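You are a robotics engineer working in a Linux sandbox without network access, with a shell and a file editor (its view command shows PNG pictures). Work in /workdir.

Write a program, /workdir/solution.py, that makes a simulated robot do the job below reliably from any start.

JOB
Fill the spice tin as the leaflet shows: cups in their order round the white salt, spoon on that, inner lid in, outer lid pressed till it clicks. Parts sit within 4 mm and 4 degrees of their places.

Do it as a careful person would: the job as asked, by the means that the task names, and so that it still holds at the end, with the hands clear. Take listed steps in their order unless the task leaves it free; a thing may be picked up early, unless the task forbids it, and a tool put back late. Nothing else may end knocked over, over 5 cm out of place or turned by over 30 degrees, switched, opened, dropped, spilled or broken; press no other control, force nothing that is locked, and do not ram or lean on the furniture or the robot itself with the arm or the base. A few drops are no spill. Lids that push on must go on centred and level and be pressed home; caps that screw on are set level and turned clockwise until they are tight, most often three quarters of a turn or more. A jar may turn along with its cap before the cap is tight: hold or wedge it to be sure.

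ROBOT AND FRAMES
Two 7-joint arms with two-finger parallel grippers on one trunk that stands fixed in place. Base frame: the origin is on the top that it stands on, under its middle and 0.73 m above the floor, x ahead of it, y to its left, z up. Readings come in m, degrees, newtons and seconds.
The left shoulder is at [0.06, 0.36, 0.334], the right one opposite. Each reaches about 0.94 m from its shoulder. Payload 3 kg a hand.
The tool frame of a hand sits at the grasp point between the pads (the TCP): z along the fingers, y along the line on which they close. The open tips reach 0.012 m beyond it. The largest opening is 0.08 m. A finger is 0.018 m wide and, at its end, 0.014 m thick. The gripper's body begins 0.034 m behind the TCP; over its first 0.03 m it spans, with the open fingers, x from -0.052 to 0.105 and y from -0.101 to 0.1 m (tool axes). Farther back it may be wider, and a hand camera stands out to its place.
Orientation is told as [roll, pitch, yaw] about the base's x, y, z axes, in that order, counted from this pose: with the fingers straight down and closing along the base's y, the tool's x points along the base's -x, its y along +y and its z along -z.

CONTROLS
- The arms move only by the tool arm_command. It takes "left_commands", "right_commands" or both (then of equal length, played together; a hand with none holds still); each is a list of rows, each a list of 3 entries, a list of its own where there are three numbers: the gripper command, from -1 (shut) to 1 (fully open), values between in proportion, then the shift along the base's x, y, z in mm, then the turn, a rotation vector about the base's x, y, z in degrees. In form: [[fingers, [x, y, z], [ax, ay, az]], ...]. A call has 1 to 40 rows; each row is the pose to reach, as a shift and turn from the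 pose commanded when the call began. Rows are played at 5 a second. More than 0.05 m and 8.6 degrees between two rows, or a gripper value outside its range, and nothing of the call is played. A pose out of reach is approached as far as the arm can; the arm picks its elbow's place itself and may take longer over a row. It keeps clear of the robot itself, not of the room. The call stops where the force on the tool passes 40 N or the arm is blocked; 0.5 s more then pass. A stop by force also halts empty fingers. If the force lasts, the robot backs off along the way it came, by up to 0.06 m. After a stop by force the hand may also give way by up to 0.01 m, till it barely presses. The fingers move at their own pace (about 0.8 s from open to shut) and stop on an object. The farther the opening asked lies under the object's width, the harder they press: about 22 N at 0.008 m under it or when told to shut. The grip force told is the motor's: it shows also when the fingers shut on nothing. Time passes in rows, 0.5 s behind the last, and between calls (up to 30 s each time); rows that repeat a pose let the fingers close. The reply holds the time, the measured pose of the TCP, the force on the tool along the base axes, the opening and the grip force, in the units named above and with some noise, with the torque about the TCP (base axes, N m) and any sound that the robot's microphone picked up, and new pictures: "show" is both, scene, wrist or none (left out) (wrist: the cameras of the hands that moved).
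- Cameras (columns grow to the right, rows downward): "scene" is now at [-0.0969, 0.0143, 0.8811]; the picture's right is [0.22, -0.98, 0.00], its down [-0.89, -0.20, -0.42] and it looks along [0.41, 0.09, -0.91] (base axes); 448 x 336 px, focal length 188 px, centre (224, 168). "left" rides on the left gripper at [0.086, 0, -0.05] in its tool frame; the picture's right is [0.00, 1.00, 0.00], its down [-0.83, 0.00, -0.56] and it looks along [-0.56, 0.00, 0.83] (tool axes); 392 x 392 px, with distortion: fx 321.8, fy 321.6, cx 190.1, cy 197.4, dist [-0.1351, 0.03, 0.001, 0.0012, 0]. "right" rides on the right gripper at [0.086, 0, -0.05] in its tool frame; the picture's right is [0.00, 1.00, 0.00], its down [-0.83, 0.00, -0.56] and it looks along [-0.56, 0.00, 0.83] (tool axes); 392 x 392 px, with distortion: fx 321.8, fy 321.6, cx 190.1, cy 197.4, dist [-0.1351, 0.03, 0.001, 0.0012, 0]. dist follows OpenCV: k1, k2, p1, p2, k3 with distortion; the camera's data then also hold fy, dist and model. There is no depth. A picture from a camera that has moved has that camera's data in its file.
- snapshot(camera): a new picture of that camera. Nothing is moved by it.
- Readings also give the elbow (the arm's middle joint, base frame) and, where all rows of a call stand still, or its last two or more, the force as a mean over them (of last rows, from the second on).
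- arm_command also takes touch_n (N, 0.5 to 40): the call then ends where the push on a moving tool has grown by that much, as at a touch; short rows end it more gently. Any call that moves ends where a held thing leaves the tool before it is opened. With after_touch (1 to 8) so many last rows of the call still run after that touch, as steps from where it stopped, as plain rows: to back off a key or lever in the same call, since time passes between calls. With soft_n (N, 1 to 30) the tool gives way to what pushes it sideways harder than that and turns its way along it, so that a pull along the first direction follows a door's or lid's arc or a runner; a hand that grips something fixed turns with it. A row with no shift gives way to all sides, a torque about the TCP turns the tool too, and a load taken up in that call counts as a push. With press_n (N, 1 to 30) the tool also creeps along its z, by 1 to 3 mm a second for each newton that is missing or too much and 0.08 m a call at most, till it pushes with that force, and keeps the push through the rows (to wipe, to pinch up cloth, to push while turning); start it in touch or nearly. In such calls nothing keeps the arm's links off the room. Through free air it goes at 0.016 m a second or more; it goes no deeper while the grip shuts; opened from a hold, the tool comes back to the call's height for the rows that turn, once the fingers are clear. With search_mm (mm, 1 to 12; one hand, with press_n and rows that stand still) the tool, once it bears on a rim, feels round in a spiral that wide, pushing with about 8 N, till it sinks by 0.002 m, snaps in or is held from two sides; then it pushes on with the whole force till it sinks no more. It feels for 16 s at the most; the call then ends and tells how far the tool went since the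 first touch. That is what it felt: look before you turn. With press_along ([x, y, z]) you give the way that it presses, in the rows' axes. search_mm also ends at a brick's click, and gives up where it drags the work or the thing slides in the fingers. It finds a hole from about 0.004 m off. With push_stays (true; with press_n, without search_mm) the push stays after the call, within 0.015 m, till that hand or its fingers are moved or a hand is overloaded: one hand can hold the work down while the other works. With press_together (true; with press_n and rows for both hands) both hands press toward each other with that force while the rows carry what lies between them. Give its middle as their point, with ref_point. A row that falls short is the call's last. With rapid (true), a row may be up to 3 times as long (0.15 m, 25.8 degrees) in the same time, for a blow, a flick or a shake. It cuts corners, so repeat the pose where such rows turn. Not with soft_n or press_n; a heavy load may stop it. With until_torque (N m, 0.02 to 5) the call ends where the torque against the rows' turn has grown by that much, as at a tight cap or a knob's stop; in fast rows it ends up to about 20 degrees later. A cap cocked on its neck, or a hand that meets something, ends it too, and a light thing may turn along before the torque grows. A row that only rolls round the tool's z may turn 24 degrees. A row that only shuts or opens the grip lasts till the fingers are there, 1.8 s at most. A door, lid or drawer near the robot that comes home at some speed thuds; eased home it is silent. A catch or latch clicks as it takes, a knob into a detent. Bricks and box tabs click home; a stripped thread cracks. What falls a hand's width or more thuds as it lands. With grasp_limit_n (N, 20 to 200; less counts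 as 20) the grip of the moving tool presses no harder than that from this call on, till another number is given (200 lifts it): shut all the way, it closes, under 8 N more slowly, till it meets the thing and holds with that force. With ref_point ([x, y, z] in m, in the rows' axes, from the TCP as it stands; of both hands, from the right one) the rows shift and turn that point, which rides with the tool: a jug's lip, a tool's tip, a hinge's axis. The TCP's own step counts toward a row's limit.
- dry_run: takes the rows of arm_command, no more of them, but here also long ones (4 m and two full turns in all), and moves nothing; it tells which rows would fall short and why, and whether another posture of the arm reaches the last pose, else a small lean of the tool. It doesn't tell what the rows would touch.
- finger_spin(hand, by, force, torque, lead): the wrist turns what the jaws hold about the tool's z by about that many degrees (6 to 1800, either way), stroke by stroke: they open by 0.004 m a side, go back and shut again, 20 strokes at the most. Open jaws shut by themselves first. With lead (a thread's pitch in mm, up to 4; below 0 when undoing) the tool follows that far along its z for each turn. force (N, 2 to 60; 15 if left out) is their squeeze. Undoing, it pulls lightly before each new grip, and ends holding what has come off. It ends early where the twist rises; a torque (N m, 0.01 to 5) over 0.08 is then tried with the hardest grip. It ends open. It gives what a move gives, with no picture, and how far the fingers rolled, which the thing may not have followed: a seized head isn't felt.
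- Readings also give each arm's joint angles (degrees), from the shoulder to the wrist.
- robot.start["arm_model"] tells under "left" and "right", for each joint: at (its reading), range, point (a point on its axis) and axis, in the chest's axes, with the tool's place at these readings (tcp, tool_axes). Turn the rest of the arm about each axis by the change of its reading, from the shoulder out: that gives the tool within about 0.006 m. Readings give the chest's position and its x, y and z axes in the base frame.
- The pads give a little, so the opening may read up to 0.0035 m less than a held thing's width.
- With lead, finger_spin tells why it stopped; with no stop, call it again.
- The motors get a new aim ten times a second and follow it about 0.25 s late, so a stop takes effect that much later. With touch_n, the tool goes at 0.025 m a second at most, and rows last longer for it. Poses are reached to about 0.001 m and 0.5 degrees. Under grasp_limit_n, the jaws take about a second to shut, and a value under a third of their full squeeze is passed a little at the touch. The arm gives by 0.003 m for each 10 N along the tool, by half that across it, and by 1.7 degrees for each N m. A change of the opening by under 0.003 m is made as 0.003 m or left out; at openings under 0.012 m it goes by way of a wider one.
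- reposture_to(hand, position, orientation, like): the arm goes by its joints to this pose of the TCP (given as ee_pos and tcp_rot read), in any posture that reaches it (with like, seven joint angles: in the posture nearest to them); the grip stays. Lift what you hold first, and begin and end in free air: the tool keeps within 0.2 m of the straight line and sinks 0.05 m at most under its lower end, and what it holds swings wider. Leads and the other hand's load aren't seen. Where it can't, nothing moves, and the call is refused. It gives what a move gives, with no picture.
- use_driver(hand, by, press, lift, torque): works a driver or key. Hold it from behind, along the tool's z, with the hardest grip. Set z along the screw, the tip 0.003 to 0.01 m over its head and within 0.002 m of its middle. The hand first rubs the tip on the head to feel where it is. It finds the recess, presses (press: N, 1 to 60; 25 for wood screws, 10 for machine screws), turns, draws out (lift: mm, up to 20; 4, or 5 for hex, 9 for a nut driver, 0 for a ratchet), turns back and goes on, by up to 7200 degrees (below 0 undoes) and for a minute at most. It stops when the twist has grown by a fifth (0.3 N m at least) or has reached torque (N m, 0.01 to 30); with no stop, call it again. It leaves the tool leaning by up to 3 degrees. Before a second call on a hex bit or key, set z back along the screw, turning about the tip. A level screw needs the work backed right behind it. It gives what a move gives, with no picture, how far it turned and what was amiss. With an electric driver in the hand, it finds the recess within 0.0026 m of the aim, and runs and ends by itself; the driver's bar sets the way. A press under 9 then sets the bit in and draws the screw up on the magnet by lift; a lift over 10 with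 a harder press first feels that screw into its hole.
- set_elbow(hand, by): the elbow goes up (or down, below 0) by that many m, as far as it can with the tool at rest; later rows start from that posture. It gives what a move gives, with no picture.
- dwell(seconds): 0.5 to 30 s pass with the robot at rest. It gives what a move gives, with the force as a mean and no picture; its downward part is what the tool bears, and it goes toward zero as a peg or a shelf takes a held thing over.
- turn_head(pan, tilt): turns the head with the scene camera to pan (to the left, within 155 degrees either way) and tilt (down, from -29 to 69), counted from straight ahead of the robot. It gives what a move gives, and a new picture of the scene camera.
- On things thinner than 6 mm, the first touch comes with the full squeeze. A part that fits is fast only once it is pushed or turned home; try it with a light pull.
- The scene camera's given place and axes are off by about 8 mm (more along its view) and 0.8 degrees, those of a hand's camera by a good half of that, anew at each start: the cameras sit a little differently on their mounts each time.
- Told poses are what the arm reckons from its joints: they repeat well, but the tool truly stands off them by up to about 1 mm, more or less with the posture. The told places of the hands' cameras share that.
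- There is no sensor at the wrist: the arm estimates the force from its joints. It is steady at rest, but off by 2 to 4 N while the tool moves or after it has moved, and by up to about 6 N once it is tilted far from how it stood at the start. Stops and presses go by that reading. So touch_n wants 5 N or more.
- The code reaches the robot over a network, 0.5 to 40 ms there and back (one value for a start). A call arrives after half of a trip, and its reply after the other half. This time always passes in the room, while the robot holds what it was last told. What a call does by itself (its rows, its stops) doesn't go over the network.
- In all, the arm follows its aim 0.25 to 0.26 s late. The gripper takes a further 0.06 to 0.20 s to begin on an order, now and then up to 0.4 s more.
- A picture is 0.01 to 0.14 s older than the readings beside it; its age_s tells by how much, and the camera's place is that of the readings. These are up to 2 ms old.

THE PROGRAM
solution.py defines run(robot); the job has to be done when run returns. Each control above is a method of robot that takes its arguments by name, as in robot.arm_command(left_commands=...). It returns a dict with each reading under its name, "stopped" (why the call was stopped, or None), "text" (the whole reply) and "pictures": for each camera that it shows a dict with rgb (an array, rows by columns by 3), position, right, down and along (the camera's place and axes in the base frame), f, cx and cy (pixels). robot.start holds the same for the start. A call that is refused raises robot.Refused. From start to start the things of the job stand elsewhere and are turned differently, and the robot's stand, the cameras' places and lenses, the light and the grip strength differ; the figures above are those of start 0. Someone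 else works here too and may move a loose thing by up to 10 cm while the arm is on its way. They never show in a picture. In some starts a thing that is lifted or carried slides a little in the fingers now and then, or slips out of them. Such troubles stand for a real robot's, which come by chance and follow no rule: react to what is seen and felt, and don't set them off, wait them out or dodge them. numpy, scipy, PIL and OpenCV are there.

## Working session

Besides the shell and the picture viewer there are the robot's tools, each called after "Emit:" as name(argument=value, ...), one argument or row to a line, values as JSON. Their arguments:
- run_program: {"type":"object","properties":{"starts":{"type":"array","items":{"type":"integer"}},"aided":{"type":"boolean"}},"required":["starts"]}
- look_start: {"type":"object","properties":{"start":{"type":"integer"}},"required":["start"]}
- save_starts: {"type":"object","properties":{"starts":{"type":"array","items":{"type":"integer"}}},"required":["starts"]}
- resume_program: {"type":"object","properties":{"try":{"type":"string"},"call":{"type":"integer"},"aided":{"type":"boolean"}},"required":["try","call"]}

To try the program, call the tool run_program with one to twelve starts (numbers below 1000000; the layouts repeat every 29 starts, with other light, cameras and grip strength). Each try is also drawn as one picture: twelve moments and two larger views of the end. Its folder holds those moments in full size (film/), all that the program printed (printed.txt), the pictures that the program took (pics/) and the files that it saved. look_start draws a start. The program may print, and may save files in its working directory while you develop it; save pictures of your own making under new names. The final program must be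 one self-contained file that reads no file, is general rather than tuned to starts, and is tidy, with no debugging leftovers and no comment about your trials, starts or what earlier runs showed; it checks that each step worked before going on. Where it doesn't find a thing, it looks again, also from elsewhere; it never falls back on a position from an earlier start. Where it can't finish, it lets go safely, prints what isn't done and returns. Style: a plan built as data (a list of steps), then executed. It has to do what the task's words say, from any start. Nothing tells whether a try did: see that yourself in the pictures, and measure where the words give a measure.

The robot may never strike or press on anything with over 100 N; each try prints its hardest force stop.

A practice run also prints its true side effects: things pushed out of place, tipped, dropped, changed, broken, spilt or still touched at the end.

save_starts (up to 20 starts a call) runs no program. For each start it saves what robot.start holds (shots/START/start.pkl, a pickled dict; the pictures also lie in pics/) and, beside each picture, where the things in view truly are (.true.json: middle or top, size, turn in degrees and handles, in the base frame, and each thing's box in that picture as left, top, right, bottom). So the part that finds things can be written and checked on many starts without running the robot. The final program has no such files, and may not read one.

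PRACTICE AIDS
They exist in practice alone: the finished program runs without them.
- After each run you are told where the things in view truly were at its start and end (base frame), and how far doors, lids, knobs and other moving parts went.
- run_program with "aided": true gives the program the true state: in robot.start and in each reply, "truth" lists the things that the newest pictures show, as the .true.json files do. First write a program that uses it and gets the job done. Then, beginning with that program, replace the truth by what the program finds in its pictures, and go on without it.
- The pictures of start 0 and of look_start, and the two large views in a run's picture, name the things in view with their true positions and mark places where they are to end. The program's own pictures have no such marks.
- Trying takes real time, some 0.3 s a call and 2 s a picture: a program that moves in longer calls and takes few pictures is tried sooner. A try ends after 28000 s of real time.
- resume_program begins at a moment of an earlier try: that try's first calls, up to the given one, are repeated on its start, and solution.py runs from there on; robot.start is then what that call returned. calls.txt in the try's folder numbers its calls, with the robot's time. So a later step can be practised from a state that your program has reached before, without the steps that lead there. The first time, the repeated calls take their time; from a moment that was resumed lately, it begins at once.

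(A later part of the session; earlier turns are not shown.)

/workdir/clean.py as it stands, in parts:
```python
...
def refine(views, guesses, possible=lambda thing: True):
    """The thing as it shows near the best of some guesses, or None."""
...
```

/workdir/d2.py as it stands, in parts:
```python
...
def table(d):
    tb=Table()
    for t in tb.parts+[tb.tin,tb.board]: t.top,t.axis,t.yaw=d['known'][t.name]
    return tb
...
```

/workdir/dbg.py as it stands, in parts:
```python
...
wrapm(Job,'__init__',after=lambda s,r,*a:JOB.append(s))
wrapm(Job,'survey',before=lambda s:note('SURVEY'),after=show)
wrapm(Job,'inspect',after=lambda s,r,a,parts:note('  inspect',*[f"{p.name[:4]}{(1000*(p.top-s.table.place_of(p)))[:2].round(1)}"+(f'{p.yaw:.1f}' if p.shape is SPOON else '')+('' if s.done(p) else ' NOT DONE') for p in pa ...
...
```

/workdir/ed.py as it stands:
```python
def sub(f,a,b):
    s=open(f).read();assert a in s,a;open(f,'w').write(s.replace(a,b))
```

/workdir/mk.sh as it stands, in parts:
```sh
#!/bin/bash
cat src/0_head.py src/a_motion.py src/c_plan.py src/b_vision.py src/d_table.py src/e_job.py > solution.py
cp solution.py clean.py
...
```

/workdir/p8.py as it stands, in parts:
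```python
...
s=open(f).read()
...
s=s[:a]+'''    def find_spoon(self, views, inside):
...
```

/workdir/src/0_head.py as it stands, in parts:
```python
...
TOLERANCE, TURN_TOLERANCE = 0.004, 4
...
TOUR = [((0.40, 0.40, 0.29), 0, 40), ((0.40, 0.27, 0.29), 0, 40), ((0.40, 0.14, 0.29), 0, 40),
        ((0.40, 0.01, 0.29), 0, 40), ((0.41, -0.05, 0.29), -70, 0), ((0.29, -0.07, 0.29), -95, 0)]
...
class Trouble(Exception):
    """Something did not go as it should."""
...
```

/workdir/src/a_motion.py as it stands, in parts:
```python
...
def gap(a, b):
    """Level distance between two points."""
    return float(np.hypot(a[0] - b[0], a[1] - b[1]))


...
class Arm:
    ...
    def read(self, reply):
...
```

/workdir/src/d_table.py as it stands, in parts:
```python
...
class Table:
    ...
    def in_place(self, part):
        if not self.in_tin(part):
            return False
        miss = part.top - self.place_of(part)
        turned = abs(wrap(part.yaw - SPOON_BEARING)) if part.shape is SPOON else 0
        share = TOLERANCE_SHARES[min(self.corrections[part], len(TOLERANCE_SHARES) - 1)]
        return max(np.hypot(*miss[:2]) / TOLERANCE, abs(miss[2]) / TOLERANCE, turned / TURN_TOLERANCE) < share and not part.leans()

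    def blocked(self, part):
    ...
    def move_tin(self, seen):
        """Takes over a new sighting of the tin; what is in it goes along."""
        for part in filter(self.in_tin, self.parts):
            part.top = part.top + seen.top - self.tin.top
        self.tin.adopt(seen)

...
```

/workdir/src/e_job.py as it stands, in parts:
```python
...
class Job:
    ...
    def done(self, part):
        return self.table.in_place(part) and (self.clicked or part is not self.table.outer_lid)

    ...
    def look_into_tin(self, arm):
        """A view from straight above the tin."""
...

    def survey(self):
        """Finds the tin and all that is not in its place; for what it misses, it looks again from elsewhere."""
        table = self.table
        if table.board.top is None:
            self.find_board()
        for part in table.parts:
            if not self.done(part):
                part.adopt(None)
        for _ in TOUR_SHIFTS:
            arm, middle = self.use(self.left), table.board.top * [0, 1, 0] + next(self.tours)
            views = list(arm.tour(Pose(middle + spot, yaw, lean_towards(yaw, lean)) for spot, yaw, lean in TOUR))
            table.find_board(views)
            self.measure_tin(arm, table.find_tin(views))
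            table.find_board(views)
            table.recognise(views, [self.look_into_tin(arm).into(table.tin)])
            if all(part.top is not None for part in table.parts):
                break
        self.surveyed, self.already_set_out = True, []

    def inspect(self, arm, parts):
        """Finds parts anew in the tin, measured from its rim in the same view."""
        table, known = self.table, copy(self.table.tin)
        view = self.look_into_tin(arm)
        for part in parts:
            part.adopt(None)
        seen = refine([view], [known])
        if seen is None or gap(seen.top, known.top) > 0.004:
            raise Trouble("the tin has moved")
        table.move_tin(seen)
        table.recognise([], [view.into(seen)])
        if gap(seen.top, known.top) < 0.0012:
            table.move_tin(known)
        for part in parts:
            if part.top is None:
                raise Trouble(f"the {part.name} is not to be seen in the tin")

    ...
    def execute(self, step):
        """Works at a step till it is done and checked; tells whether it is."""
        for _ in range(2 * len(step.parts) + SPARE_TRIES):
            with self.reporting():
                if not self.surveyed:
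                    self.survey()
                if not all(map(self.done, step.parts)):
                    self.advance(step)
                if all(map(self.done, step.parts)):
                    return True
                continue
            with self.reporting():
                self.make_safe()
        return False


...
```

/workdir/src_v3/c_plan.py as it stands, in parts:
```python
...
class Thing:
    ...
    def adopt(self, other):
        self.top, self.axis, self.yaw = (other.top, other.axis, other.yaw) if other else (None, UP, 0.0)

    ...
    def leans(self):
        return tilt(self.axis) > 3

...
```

```bash
cd /workdir && python3 - <<'E'
from ed import sub
M='src/a_motion.py';J='src/e_job.py';T='src/d_table.py';H='src/0_head.py';C='src/c_plan.py'
sub(J,'''    def survey(self):
        """Finds the tin and all that is not in its place; for what it misses, it looks again from elsewhere."""''','''    def survey(self, step):
        """Finds the tin and the parts of this and later steps; for what it misses, it looks again from elsewhere."""''')
sub(J,'''            if not self.done(part):
                part.adopt(None)
        for _ in TOUR''','''            if part in step.parts or not self.done(part):
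                part.adopt(None)
        for _ in TOUR''')
sub(J,'self.survey()','self.survey(step)')
sub(J,'''        view = self.look_into_tin(arm)
        for part in parts:
            part.adopt(None)
        seen = refine([view], [known])
        if seen is None or gap(seen.top, known.top) > 0.004:
            raise Trouble("the tin has moved")
        table.move_tin(seen)
''','''        view = self.look_into_tin(arm)
        seen = refine([view], [known])
        if seen is None or gap(seen.top, known.top) > 0.004:
            raise Trouble("the tin has moved")
        table.move_tin(seen)
        for part in parts:
            part.adopt(None)
''')
sub(T,'''        return max(np.hypot(*miss[:2]) / TOLERANCE, abs(miss[2]) / TOLERANCE, turned / TURN_TOLERANCE) < share and not part.leans()
''','''        off = max(np.hypot(*miss[:2]), abs(miss[2]))
        return off < share * TOLERANCE and turned < share * TURN_TOLERANCE and not part.leans()
''')
E
sed -i "s/wrapm(Job,'survey',before=lambda s:note/wrapm(Job,'survey',before=lambda s,st:note/" dbg.py; ./mk.sh dbg.py
cat > rep.py <<'E'
import sys,re,glob
for d in sorted(glob.glob(f'runs/{sys.argv[1]}_start*'),key=lambda s:int(s.split('start')[1])):
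    L=open(d+'/log.txt').read().split('\n')
    sp=[l.split('inspect')[1].strip() for l in L if 'inspect spoo' in l]
    nd=[l.split()[0]+':'+','.join(re.findall(r'(\w+)\[[^\]]*\] NOT DONE',l)) for l in L if 'NOT DONE' in l and 'spoo' not in l]
    dn=[l.split()[0]+':'+l.split()[2] for l in L if '  down ' in l and abs(float(l.split()[2]))>2.5]
    tr=[l[:70] for l in L if 'TROUBLE' in l]
    fs=[l.split()[0] for l in open(d+'/spy.txt') if 'passed its limit' in l]
    print(d.split('start')[1],sp,nd or '',dn or '',tr or '','FORCE'+str(fs) if fs else '')
E
```

```text
(no output)
```

Emit:
run_program(
  starts=[63,65,67,68,69,71,72,73,74,75,76,77],
)

```text
start 63: the program ran to its end; ended at 658 s after 365 calls; force stops 0; side effects: none; picture: runs/044_start63/film.png
truly, at the start (base frame, m): spice tin middle [0.333, 0.096, 0.047], turned -18.0 degrees; salt cup middle [0.433, 0.484, 0.027], turned -75.0 degrees; turmeric cup middle [0.149, 0.156, 0.028], turned -40.0 degrees; nigella cup middle [0.341, 0.4, 0.031], turned -90.0 degrees; chilli cup middle [0.492, 0.071, 0.031], turned 110.0 degrees; fennel cup middle [0.28, 0.301, 0.031], turned 141.0 degrees; rock salt cup middle [0.482, 0.371, 0.031], turned -29.0 degrees; cumin cup middle [0.516, 0.451, 0.031], turned -170.0 degrees; inner lid middle [0.443, -0.112, 0.023], turned -90.0 degrees; glass-topped lid middle [0.222, -0.132, 0.031], turned 86.0 degrees; spice tin leaflet middle [0.646, 0.08, 0.133], turned -90.0 degrees; teal styling board middle [0.351, 0.08, 0.006], turned -90.0 degrees; red towel middle [0.271, 0.578, 0.025], its own corners [[0.364, 0.506, 0.001], [0.257, 0.598, 0.001], [0.221, 0.512, 0.001], [0.352, 0.622, 0.001]], 21% lying open
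truly, at the end (base frame, m): spice tin middle [0.334, 0.096, 0.047], turned -18.0 degrees; salt cup middle [0.334, 0.096, 0.035], turned -115.0 degrees; turmeric cup middle [0.391, 0.095, 0.035], turned 114.0 degrees; nigella cup middle [0.363, 0.047, 0.035], turned -53.0 degrees; chilli cup middle [0.305, 0.046, 0.035], turned 23.0 degrees; fennel cup middle [0.278, 0.096, 0.035], turned 170.0 degrees; rock salt cup middle [0.305, 0.144, 0.035], turned -90.0 degrees; cumin cup middle [0.362, 0.145, 0.035], turned 58.0 degrees; spice spoon middle [0.334, 0.096, 0.041], turned -90.0 degrees; inner lid middle [0.334, 0.095, 0.065], turned -83.0 degrees; glass-topped lid middle [0.334, 0.096, 0.091], turned 114.0 degrees; red towel middle [0.271, 0.578, 0.025], its own corners [[0.364, 0.506, 0.001], [0.257, 0.598, 0.001], [0.221, 0.512, 0.001], [0.352, 0.622, 0.001]], 21% lying open
The tin is filled and closed.

start 65: the program ran to its end; ended at 707 s after 418 calls; force stops 0; side effects: none; picture: runs/044_start65/film.png
truly, at the start (base frame, m): spice tin middle [0.365, -0.117, 0.047], turned 83.0 degrees; salt cup middle [0.519, 0.149, 0.031], turned -13.0 degrees; turmeric cup middle [0.253, 0.117, 0.031], turned -124.0 degrees; nigella cup middle [0.171, 0.07, 0.031], turned 2.0 degrees; chilli cup middle [0.348, 0.041, 0.031], turned -2.0 degrees; fennel cup middle [0.194, -0.162, 0.031], turned 28.0 degrees; rock salt cup middle [0.431, 0.115, 0.031], turned -90.0 degrees; cumin cup middle [0.341, 0.115, 0.031], turned -90.0 degrees; spice spoon middle [0.251, 0.205, 0.025], turned -90.0 degrees; inner lid middle [0.443, -0.312, 0.023], turned -90.0 degrees; glass-topped lid middle [0.247, -0.486, 0.031], turned -97.0 degrees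; spice tin leaflet middle [0.646, -0.12, 0.133], turned -90.0 degrees; teal styling board middle [0.351, -0.12, 0.006], turned -90.0 degrees
truly, at the end (base frame, m): spice tin middle [0.366, -0.117, 0.047], turned 83.0 degrees; salt cup middle [0.366, -0.117, 0.035], turned -61.0 degrees; turmeric cup middle [0.424, -0.117, 0.035], turned -73.0 degrees; nigella cup middle [0.396, -0.166, 0.035], turned 10.0 degrees; chilli cup middle [0.338, -0.166, 0.035], turned -72.0 degrees; fennel cup middle [0.31, -0.117, 0.035], turned 78.0 degrees; rock salt cup middle [0.339, -0.069, 0.035], turned -117.0 degrees; cumin cup middle [0.394, -0.069, 0.035], turned -168.0 degrees; spice spoon middle [0.366, -0.116, 0.041], turned -91.0 degrees; inner lid middle [0.368, -0.116, 0.065], turned -44.0 degrees; glass-topped lid middle [0.366, -0.117, 0.091], turned -22.0 degrees; red towel middle [0.271, 0.378, 0.025], its own corners [[0.364, 0.306, 0.001], [0.257, 0.398, 0.001], [0.221, 0.312, 0.001], [0.352, 0.422, 0.001]], 21% lying open
Trouble: the salt is not where it was
The tin is filled and closed.

start 67: the program ran to its end; ended at 680 s after 392 calls; force stops 0; side effects: none; picture: runs/044_start67/film.png
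truly, at the start (base frame, m): spice tin middle [0.348, -0.013, 0.047], turned -92.0 degrees; salt cup middle [0.404, 0.369, 0.031], turned 58.0 degrees; turmeric cup middle [0.149, 0.141, 0.031], turned 52.0 degrees; nigella cup middle [0.294, 0.321, 0.031], turned 180.0 degrees; chilli cup middle [0.335, 0.13, 0.031], turned -41.0 degrees; fennel cup middle [0.507, 0.348, 0.031], turned -72.0 degrees; rock salt cup middle [0.414, 0.271, 0.031], turned 17.0 degrees; cumin cup middle [0.327, 0.224, 0.031], turned -90.0 degrees; inner lid middle [0.427, -0.204, 0.023], turned -90.0 degrees; glass-topped lid middle [0.229, -0.259, 0.031], turned -2.0 degrees; spice tin leaflet middle [0.642, -0.033, 0.133], turned -91.0 degrees; teal styling board middle [0.336, -0.011, 0.006], turned -90.0 degrees; red towel middle [0.271, 0.478, 0.025], its own corners [[0.364, 0.406, 0.001], [0.257, 0.498, 0.001], [0.221, 0.412, 0.001], [0.352, 0.522, 0.001]], 21% lying open
truly, at the end (base frame, m): spice tin middle [0.348, -0.013, 0.047], turned -92.0 degrees; salt cup middle [0.35, -0.014, 0.035], turned 5.0 degrees; turmeric cup middle [0.406, -0.012, 0.035], turned 9.0 degrees; nigella cup middle [0.376, -0.061, 0.035], turned -121.0 degrees; chilli cup middle [0.32, -0.062, 0.035], turned -107.0 degrees; fennel cup middle [0.293, -0.013, 0.035], turned -67.0 degrees; rock salt cup middle [0.32, 0.036, 0.035], turned -29.0 degrees; cumin cup middle [0.377, 0.036, 0.035], turned 177.0 degrees; spice spoon middle [0.35, -0.012, 0.041], turned -91.0 degrees; inner lid middle [0.35, -0.014, 0.065], turned -103.0 degrees; glass-topped lid middle [0.348, -0.013, 0.091], turned 18.0 degrees; red towel middle [0.271, 0.478, 0.025], its own corners [[0.364, 0.406, 0.001], [0.257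, 0.498, 0.001], [0.221, 0.412, 0.001], [0.352, 0.522, 0.001]], 21% lying open
The tin is filled and closed.

start 68: the program ran to its end; ended at 655 s after 367 calls; force stops 0; side effects: none; picture: runs/044_start68/film.png
truly, at the start (base frame, m): spice tin middle [0.31, -0.107, 0.047], turned 174.0 degrees; salt cup middle [0.431, 0.2, 0.031], turned -90.0 degrees; turmeric cup middle [0.254, 0.118, 0.031], turned 127.0 degrees; nigella cup middle [0.427, 0.111, 0.031], turned 107.0 degrees; chilli cup middle [0.473, 0.023, 0.031], turned -86.0 degrees; fennel cup middle [0.528, 0.191, 0.031], turned -171.0 degrees; rock salt cup middle [0.446, 0.288, 0.026], turned 170.0 degrees; cumin cup middle [0.148, 0.106, 0.027], turned 42.0 degrees; inner lid middle [0.443, -0.312, 0.023], turned -90.0 degrees; glass-topped lid middle [0.251, -0.434, 0.031], turned 90.0 degrees; spice tin leaflet middle [0.652, -0.096, 0.133], turned -90.0 degrees; red towel middle [0.271, 0.378, 0.025], its own corners [[0.364, 0.306, 0.001], [0.257, 0.398, 0.001], [0.221, 0.312, 0.001], [0.352, 0.422, 0.001]], 21% lying open; teal styling board middle [0.351, -0.12, 0.006], turned -90.0 degrees
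truly, at the end (base frame, m): spice tin middle [0.311, -0.107, 0.047], turned 174.0 degrees; salt cup middle [0.31, -0.106, 0.035], turned -129.0 degrees; turmeric cup middle [0.367, -0.106, 0.035], turned 178.0 degrees; nigella cup middle [0.339, -0.155, 0.035], turned 81.0 degrees; chilli cup middle [0.283, -0.155, 0.035], turned 178.0 degrees; fennel cup middle [0.255, -0.106, 0.035], turned -152.0 degrees; rock salt cup middle [0.283, -0.057, 0.035], turned 150.0 degrees; cumin cup middle [0.339, -0.057, 0.035], turned -71.0 degrees; spice spoon middle [0.31, -0.106, 0.041], turned -91.0 degrees; inner lid middle [0.311, -0.107, 0.065], turned -52.0 degrees; glass-topped lid middle [0.311, -0.107, 0.091], turned 156.0 degrees; red towel middle [0.271, 0.378, 0.025], its own corners [[0.364, 0.306, 0.001], [0.257, 0.398, 0.001], [0.221, 0.312, 0.001], [0.352, 0.422, 0.001]], 21% lying open
The tin is filled and closed.

start 69: the program ran to its end; ended at 593 s after 330 calls; force stops 0; side effects: none; picture: runs/044_start69/film.png
truly, at the start (base frame, m): spice tin middle [0.344, 0.105, 0.047], turned -90.0 degrees; salt cup middle [0.338, 0.432, 0.031], turned 168.0 degrees; turmeric cup middle [0.51, 0.425, 0.031], turned 15.0 degrees; nigella cup middle [0.426, 0.348, 0.031], turned 54.0 degrees; chilli cup middle [0.49, 0.159, 0.031], turned -150.0 degrees; fennel cup middle [0.182, 0.07, 0.031], turned -170.0 degrees; rock salt cup middle [0.182, 0.252, 0.031], turned -163.0 degrees; inner lid middle [0.437, -0.088, 0.023], turned -90.0 degrees; glass-topped lid middle [0.208, -0.134, 0.031], turned 39.0 degrees; red towel middle [0.271, 0.578, 0.025], its own corners [[0.364, 0.506, 0.001], [0.257, 0.598, 0.001], [0.221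, 0.512, 0.001], [0.352, 0.622, 0.001]], 21% lying open
truly, at the end (base frame, m): spice tin middle [0.345, 0.105, 0.047], turned -90.0 degrees; salt cup middle [0.346, 0.104, 0.035], turned 111.0 degrees; turmeric cup middle [0.402, 0.106, 0.035], turned 7.0 degrees; nigella cup middle [0.374, 0.057, 0.035], turned -4.0 degrees; chilli cup middle [0.316, 0.056, 0.035], turned 100.0 degrees; fennel cup middle [0.289, 0.106, 0.035], turned -148.0 degrees; rock salt cup middle [0.317, 0.153, 0.035], turned 133.0 degrees; cumin cup middle [0.372, 0.153, 0.035], turned -137.0 degrees; spice spoon middle [0.346, 0.106, 0.041], turned -89.0 degrees; inner lid middle [0.346, 0.105, 0.065], turned -82.0 degrees; glass-topped lid middle [0.345, 0.105, 0.091], turned 71.0 degrees; red towel middle [0.272, 0.578, 0.023], its own corners [[0.365, 0.505, 0.001], [0.257, 0.598, 0.001], [0.221, 0.512, 0.001], [0.353, 0.625, 0.001]], 21% lying open
The tin is filled and closed.

start 71: the program ran to its end; ended at 772 s after 440 calls; force stops 0; side effects: none; picture: runs/044_start71/film.png
truly, at the start (base frame, m): spice tin middle [0.346, 0.08, 0.047], turned -90.0 degrees; salt cup middle [0.186, 0.341, 0.031], turned 112.0 degrees; turmeric cup middle [0.147, 0.121, 0.027], turned -43.0 degrees; nigella cup middle [0.455, 0.435, 0.031], turned -41.0 degrees; chilli cup middle [0.346, 0.224, 0.031], turned 87.0 degrees; fennel cup middle [0.213, 0.237, 0.031], turned -177.0 degrees; rock salt cup middle [0.455, 0.32, 0.031], turned 62.0 degrees; cumin cup middle [0.282, 0.31, 0.031], turned -6.0 degrees; inner lid middle [0.433, -0.144, 0.023], turned 75.0 degrees; glass-topped lid middle [0.203, -0.164, 0.031], turned 1.0 degrees; red towel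 middle [0.271, 0.578, 0.025], its own corners [[0.364, 0.506, 0.001], [0.257, 0.598, 0.001], [0.221, 0.512, 0.001], [0.352, 0.622, 0.001]], 21% lying open
truly, at the end (base frame, m): spice tin middle [0.346, 0.08, 0.047], turned -90.0 degrees; salt cup middle [0.346, 0.08, 0.035], turned 75.0 degrees; turmeric cup middle [0.403, 0.081, 0.035], turned -7.0 degrees; nigella cup middle [0.375, 0.03, 0.035], turned -111.0 degrees; chilli cup middle [0.319, 0.031, 0.035], turned 38.0 degrees; fennel cup middle [0.29, 0.08, 0.035], turned -78.0 degrees; rock salt cup middle [0.318, 0.129, 0.035], turned 7.0 degrees; cumin cup middle [0.376, 0.129, 0.035], turned -111.0 degrees; spice spoon middle [0.346, 0.081, 0.041], turned -90.0 degrees; inner lid middle [0.347, 0.081, 0.065], turned 84.0 degrees; glass-topped lid middle [0.346, 0.08, 0.091], turned 4.0 degrees; red towel middle [0.271, 0.578, 0.025], its own corners [[0.364, 0.506, 0.001], [0.257, 0.598, 0.001], [0.221, 0.512, 0.001], [0.352, 0.622, 0.001]], 21% lying open
Trouble: the tin has moved
The tin is filled and closed.

start 72: the program ran to its end; ended at 688 s after 385 calls; force stops 0; side effects: none; picture: runs/044_start72/film.png
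truly, at the start (base frame, m): spice tin middle [0.353, 0.042, 0.047], turned -173.0 degrees; salt cup middle [0.515, 0.329, 0.031], turned 127.0 degrees; turmeric cup middle [0.448, 0.434, 0.027], turned -38.0 degrees; nigella cup middle [0.167, 0.214, 0.031], turned 177.0 degrees; chilli cup middle [0.382, 0.228, 0.031], turned 42.0 degrees; fennel cup middle [0.198, 0.11, 0.031], turned -110.0 degrees; rock salt cup middle [0.382, 0.322, 0.031], turned -77.0 degrees; cumin cup middle [0.175, 0.297, 0.031], turned 93.0 degrees; inner lid middle [0.443, -0.162, 0.023], turned -90.0 degrees; glass-topped lid middle [0.2, -0.182, 0.031], turned -100.0 degrees; red towel middle [0.271, 0.528, 0.025], its own corners [[0.364, 0.456, 0.001], [0.257, 0.548, 0.001], [0.221, 0.462, 0.001], [0.352, 0.572, 0.001]], 21% lying open
truly, at the end (base frame, m): spice tin middle [0.354, 0.042, 0.047], turned -173.0 degrees; salt cup middle [0.354, 0.042, 0.035], turned 85.0 degrees; turmeric cup middle [0.411, 0.042, 0.035], turned 17.0 degrees; nigella cup middle [0.383, -0.006, 0.035], turned 40.0 degrees; chilli cup middle [0.325, -0.008, 0.035], turned -27.0 degrees; fennel cup middle [0.298, 0.042, 0.035], turned -90.0 degrees; rock salt cup middle [0.326, 0.092, 0.035], turned -129.0 degrees; cumin cup middle [0.382, 0.091, 0.035], turned -43.0 degrees; spice spoon middle [0.353, 0.042, 0.041], turned -91.0 degrees; inner lid middle [0.355, 0.042, 0.065], turned -84.0 degrees; glass-topped lid middle [0.354, 0.042, 0.091], turned -97.0 degrees; red towel middle [0.271, 0.528, 0.025], its own corners [[0.364, 0.456, 0.001], [0.257, 0.548, 0.001], [0.221, 0.462, 0.001], [0.352, 0.572, 0.001]], 21% lying open; spoon rest middle [0.251, 0.355, 0.016], turned -90.0 degrees
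The tin is filled and closed.

start 73: the program ran to its end; ended at 978 s after 570 calls; force stops 0; side effects: none; picture: runs/044_start73/film.png
truly, at the start (base frame, m): spice tin middle [0.34, -0.011, 0.047], turned -89.0 degrees; salt cup middle [0.163, 0.281, 0.031], turned -75.0 degrees; turmeric cup middle [0.143, 0.041, 0.028], turned 11.0 degrees; nigella cup middle [0.337, 0.256, 0.031], turned 162.0 degrees; chilli cup middle [0.332, 0.146, 0.031], turned -159.0 degrees; fennel cup middle [0.162, 0.136, 0.031], turned -148.0 degrees; rock salt cup middle [0.479, 0.229, 0.031], turned 20.0 degrees; cumin cup middle [0.444, 0.396, 0.026], turned -90.0 degrees; spice spoon middle [0.241, 0.313, 0.025], turned -89.0 degrees; inner lid middle [0.439, -0.202, 0.023], turned -89.0 degrees; glass-topped lid middle [0.263, -0.297, 0.031], turned -89.0 degrees; spice tin leaflet middle [0.646, -0.02, 0.133], turned -90.0 degrees; red towel middle [0.271, 0.478, 0.025], its own corners [[0.364, 0.406, 0.001], [0.257, 0.498, 0.001], [0.221, 0.412, 0.001], [0.352, 0.522, 0.001]], 21% lying open
truly, at the end (base frame, m): spice tin middle [0.34, -0.011, 0.047], turned -89.0 degrees; salt cup middle [0.34, -0.011, 0.035], turned 39.0 degrees; turmeric cup middle [0.398, -0.011, 0.035], turned 22.0 degrees; nigella cup middle [0.369, -0.061, 0.035], turned 123.0 degrees; chilli cup middle [0.312, -0.06, 0.035], turned 134.0 degrees; fennel cup middle [0.285, -0.011, 0.035], turned -97.0 degrees; rock salt cup middle [0.313, 0.037, 0.035], turned -20.0 degrees; cumin cup middle [0.369, 0.037, 0.035], turned 160.0 degrees; spice spoon middle [0.34, -0.009, 0.041], turned -90.0 degrees; inner lid middle [0.341, -0.012, 0.065], turned -86.0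 degrees; glass-topped lid middle [0.34, -0.011, 0.091], turned -55.0 degrees; red towel middle [0.271, 0.478, 0.025], its own corners [[0.364, 0.406, 0.001], [0.257, 0.498, 0.001], [0.221, 0.412, 0.001], [0.352, 0.522, 0.001]], 21% lying open
Trouble: the tin has moved
Trouble: the tin has moved
Trouble: the cumin is not where it was
The tin is filled and closed.

start 74: the program ran to its end; ended at 1525 s after 1025 calls; force stops 0; side effects: none; picture: runs/044_start74/film.png
truly, at the start (base frame, m): spice tin middle [0.333, -0.14, 0.047], turned -91.0 degrees; salt cup middle [0.221, 0.107, 0.031], turned -105.0 degrees; turmeric cup middle [0.139, -0.025, 0.028], turned 49.0 degrees; nigella cup middle [0.353, 0.208, 0.031], turned -104.0 degrees; chilli cup middle [0.448, 0.05, 0.031], turned 175.0 degrees; fennel cup middle [0.161, -0.156, 0.031], turned 29.0 degrees; rock salt cup middle [0.475, 0.266, 0.026], turned 155.0 degrees; cumin cup middle [0.494, 0.151, 0.031], turned 126.0 degrees; spice spoon middle [0.243, 0.187, 0.025], turned -91.0 degrees; inner lid middle [0.426, -0.333, 0.023], turned -91.0 degrees; glass-topped lid middle [0.217, -0.515, 0.029], turned 84.0 degrees; spice tin leaflet middle [0.646, -0.12, 0.133], turned -90.0 degrees
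truly, at the end (base frame, m): spice tin middle [0.334, -0.141, 0.047], turned -91.0 degrees; salt cup middle [0.331, -0.144, 0.035], turned -126.0 degrees; turmeric cup middle [0.391, -0.141, 0.035], turned 96.0 degrees; nigella cup middle [0.363, -0.19, 0.035], turned -137.0 degrees; chilli cup middle [0.305, -0.191, 0.035], turned 94.0 degrees; fennel cup middle [0.276, -0.14, 0.035], turned 91.0 degrees; rock salt cup middle [0.304, -0.091, 0.035], turned 136.0 degrees; cumin cup middle [0.363, -0.091, 0.035], turned 32.0 degrees; spice spoon middle [0.326, -0.145, 0.041], turned -98.0 degrees; inner lid middle [0.426, -0.333, 0.023], turned -91.0 degrees; glass-topped lid middle [0.217, -0.515, 0.029], turned 84.0 degrees; red towel middle [0.271, 0.378, 0.025], its own corners [[0.364, 0.306, 0.001], [0.257, 0.398, 0.001], [0.221, 0.312, 0.001], [0.352, 0.422, 0.001]], 21% lying open
Trouble: the hand did not get to the turmeric
Trouble: the hand did not get to the turmeric
Trouble: the hand did not get to the spoon
Trouble: the hand did not get to the spoon
Trouble: the hand did not get to the spoon
Trouble: the hand did not get to the spoon
Trouble: the hand did not get to the spoon
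Trouble: the hand did not get to the spoon
Trouble: the hand did not get to the spoon
Not done: spoon, inner lid, outer lid

start 75: the program ran to its end; ended at 817 s after 478 calls; force stops 0; side effects: none; picture: runs/044_start75/film.png
truly, at the start (base frame, m): spice tin middle [0.337, 0.047, 0.047], turned -91.0 degrees; salt cup middle [0.143, 0.238, 0.027], turned -54.0 degrees; turmeric cup middle [0.265, 0.206, 0.031], turned -89.0 degrees; nigella cup middle [0.187, 0.338, 0.031], turned 5.0 degrees; chilli cup middle [0.368, 0.184, 0.031], turned 122.0 degrees; fennel cup middle [0.246, 0.283, 0.031], turned -91.0 degrees; rock salt cup middle [0.385, 0.287, 0.031], turned -125.0 degrees; cumin cup middle [0.18, 0.156, 0.031], turned 97.0 degrees; spice spoon middle [0.248, 0.373, 0.025], turned -91.0 degrees; inner lid middle [0.431, -0.147, 0.023], turned -91.0 degrees; glass-topped lid middle [0.252, -0.237, 0.031], turned -91.0 degrees; red towel middle [0.271, 0.528, 0.025], its own corners [[0.364, 0.456, 0.001], [0.257, 0.548, 0.001], [0.221, 0.462, 0.001], [0.352, 0.572, 0.001]], 21% lying open; spice tin leaflet middle [0.646, 0.03, 0.133], turned -90.0 degrees
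truly, at the end (base frame, m): spice tin middle [0.337, 0.047, 0.047], turned -91.0 degrees; salt cup middle [0.338, 0.047, 0.035], turned -39.0 degrees; turmeric cup middle [0.395, 0.048, 0.035], turned -42.0 degrees; nigella cup middle [0.366, -0.003, 0.035], turned 15.0 degrees; chilli cup middle [0.31, -0.002, 0.035], turned 77.0 degrees; fennel cup middle [0.282, 0.047, 0.035], turned -68.0 degrees; rock salt cup middle [0.309, 0.096, 0.035], turned -173.0 degrees; cumin cup middle [0.367, 0.096, 0.035], turned -9.0 degrees; spice spoon middle [0.338, 0.048, 0.041], turned -90.0 degrees; inner lid middle [0.339, 0.047, 0.065], turned -86.0 degrees; glass-topped lid middle [0.337, 0.047, 0.091], turned -68.0 degrees; red towel middle [0.271, 0.528, 0.025], its own corners [[0.364, 0.456, 0.001], [0.257, 0.548, 0.001], [0.221, 0.462, 0.001], [0.352, 0.572, 0.001]], 21% lying open; spoon rest middle [0.248, 0.373, 0.016], turned -91.0 degrees
Trouble: the salt is not where it was
The tin is filled and closed.

start 76: the program ran to its end; ended at 720 s after 417 calls; force stops 0; side effects: none; picture: runs/044_start76/film.png
truly, at the start (base frame, m): spice tin middle [0.335, 0.064, 0.047], turned -91.0 degrees; salt cup middle [0.425, 0.425, 0.031], turned -92.0 degrees; turmeric cup middle [0.16, 0.056, 0.031], turned 145.0 degrees; nigella cup middle [0.328, 0.409, 0.031], turned 76.0 degrees; chilli cup middle [0.468, 0.109, 0.031], turned 0.0 degrees; fennel cup middle [0.52, 0.366, 0.031], turned 130.0 degrees; rock salt cup middle [0.256, 0.26, 0.031], turned -119.0 degrees; cumin cup middle [0.176, 0.299, 0.031], turned -73.0 degrees; inner lid middle [0.428, -0.131, 0.023], turned -91.0 degrees; glass-topped lid middle [0.217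, -0.201, 0.031], turned -167.0 degrees; red towel middle [0.271, 0.578, 0.025], its own corners [[0.364, 0.506, 0.001], [0.257, 0.598, 0.001], [0.221, 0.512, 0.001], [0.352, 0.622, 0.001]], 21% lying open
truly, at the end (base frame, m): spice tin middle [0.335, 0.064, 0.047], turned -91.0 degrees; salt cup middle [0.336, 0.063, 0.035], turned -151.0 degrees; turmeric cup middle [0.393, 0.064, 0.035], turned 171.0 degrees; nigella cup middle [0.364, 0.016, 0.035], turned 63.0 degrees; chilli cup middle [0.308, 0.015, 0.035], turned -118.0 degrees; fennel cup middle [0.28, 0.064, 0.035], turned 129.0 degrees; rock salt cup middle [0.308, 0.113, 0.035], turned -175.0 degrees; cumin cup middle [0.364, 0.113, 0.035], turned 124.0 degrees; spice spoon middle [0.336, 0.064, 0.041], turned -90.0 degrees; inner lid middle [0.336, 0.064, 0.065], turned -85.0 degrees; glass-topped lid middle [0.335, 0.064, 0.091], turned -156.0 degrees; red towel middle [0.271, 0.578, 0.025], its own corners [[0.364, 0.506, 0.001], [0.257, 0.598, 0.001], [0.221, 0.512, 0.001], [0.352, 0.622, 0.001]], 21% lying open
Trouble: the rock salt is not where it was
The tin is filled and closed.

start 77: the program ran to its end; ended at 815 s after 500 calls; force stops 0; side effects: none; picture: runs/044_start77/film.png
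truly, at the start (base frame, m): spice tin middle [0.44, -0.009, 0.047], turned 91.0 degrees; salt cup middle [0.427, 0.317, 0.031], turned -91.0 degrees; turmeric cup middle [0.183, 0.11, 0.031], turned 69.0 degrees; nigella cup middle [0.323, 0.323, 0.031], turned 159.0 degrees; chilli cup middle [0.411, 0.146, 0.031], turned -164.0 degrees; fennel cup middle [0.192, 0.23, 0.031], turned -161.0 degrees; rock salt cup middle [0.214, -0.016, 0.031], turned 161.0 degrees; cumin cup middle [0.502, 0.338, 0.031], turned -95.0 degrees; inner lid middle [0.434, -0.196, 0.023], turned -91.0 degrees; glass-topped lid middle [0.256, -0.287, 0.031], turned -91.0 degrees; spice tin leaflet middle [0.646, -0.02, 0.133], turned -90.0 degrees; red towel middle [0.271, 0.478, 0.025], its own corners [[0.364, 0.406, 0.001], [0.257, 0.498, 0.001], [0.221, 0.412, 0.001], [0.351, 0.523, 0.001]], 21% lying open; teal styling board middle [0.344, -0.003, 0.006], turned -91.0 degrees
truly, at the end (base frame, m): spice tin middle [0.44, -0.009, 0.047], turned 91.0 degrees; salt cup middle [0.441, -0.007, 0.035], turned -142.0 degrees; turmeric cup middle [0.497, -0.008, 0.035], turned 133.0 degrees; nigella cup middle [0.47, -0.057, 0.035], turned 107.0 degrees; chilli cup middle [0.412, -0.058, 0.035], turned 123.0 degrees; fennel cup middle [0.385, -0.007, 0.035], turned -119.0 degrees; rock salt cup middle [0.413, 0.042, 0.035], turned 169.0 degrees; cumin cup middle [0.47, 0.041, 0.035], turned 148.0 degrees; spice spoon middle [0.441, -0.008, 0.041], turned -90.0 degrees; inner lid middle [0.442, -0.009, 0.065], turned -77.0 degrees; glass-topped lid middle [0.44, -0.009, 0.091], turned -67.0 degrees; red towel middle [0.271, 0.478, 0.025], its own corners [[0.364, 0.406, 0.001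], [0.257, 0.498, 0.001], [0.221, 0.412, 0.001], [0.351, 0.523, 0.001]], 21% lying open
Trouble: the inner lid does not go down into its place
The tin is filled and closed.
```

```bash
cd /workdir && python3 rep.py 044
```

```text
63 ['spoo[0.3 0.1]90.4']    
65 ['spoo[0.2 0.7]88.8']   ['51 TROUBLE the salt is not where it was'] 
67 ['spoo[1.9 1.7]88.1'] ['193:salt', '238:salt']   
68 ['spoo[0.6 4.5]89.3 NOT DONE', 'spoo[-0.9  1.9]88.4']    
69 ['spoo[1.1 1. ]89.9']    
71 ['spoo[-1.   1.2]89.3']   ['75 TROUBLE the tin has moved'] 
72 ['spoo[-1.3 -0.1]88.8']    
73 ['spoo[-0.7  1.6]90.2']   ['79 TROUBLE the tin has moved', '143 TROUBLE the tin has moved', '398 TROUBLE the cumin is not where it was'] 
74 ['spoo[-0.9  5.1]87.0 NOT DONE', 'spoo[-0.7 -0.2]78.6 NOT DONE']   ['77 TROUBLE the hand did not get to the turmeric', '127 TROUBLE the hand did not get to the turmeric', '512 TROUBLE the hand did not get to the spoon', '597 TROUBLE the hand did not get to the spoon', '682 TROUBLE the hand did not get to the spoon', '767 TROUBLE the hand did not get to the spoon', '852 TROUBLE the hand did not get to the spoon', '937 TROUBLE the hand did not get to the spoon', '1022 TROUBLE the hand did not get to the spoon'] 
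75 ['spoo[0.2 1.2]90.0'] ['107:turm', '326:salt']  ['261 TROUBLE the salt is not where it was'] 
76 ['spoo[0.1 0.7]89.7']  ['105:13.8'] ['184 TROUBLE the rock salt is not where it was'] 
77 ['spoo[1.3 6.3]90.3 NOT DONE', 'spoo[0.3 0.6]89.5']  ['351:11.6', '354:11.6', '357:11.5', '360:11.5', '363:11.5', '366:11.3', '369:11.4', '372:11.4', '375:11.3', '378:11.3', '381:11.2', '384:11.2', '387:11.3'] ['387 TROUBLE the inner lid does not go down into its place'] 
```

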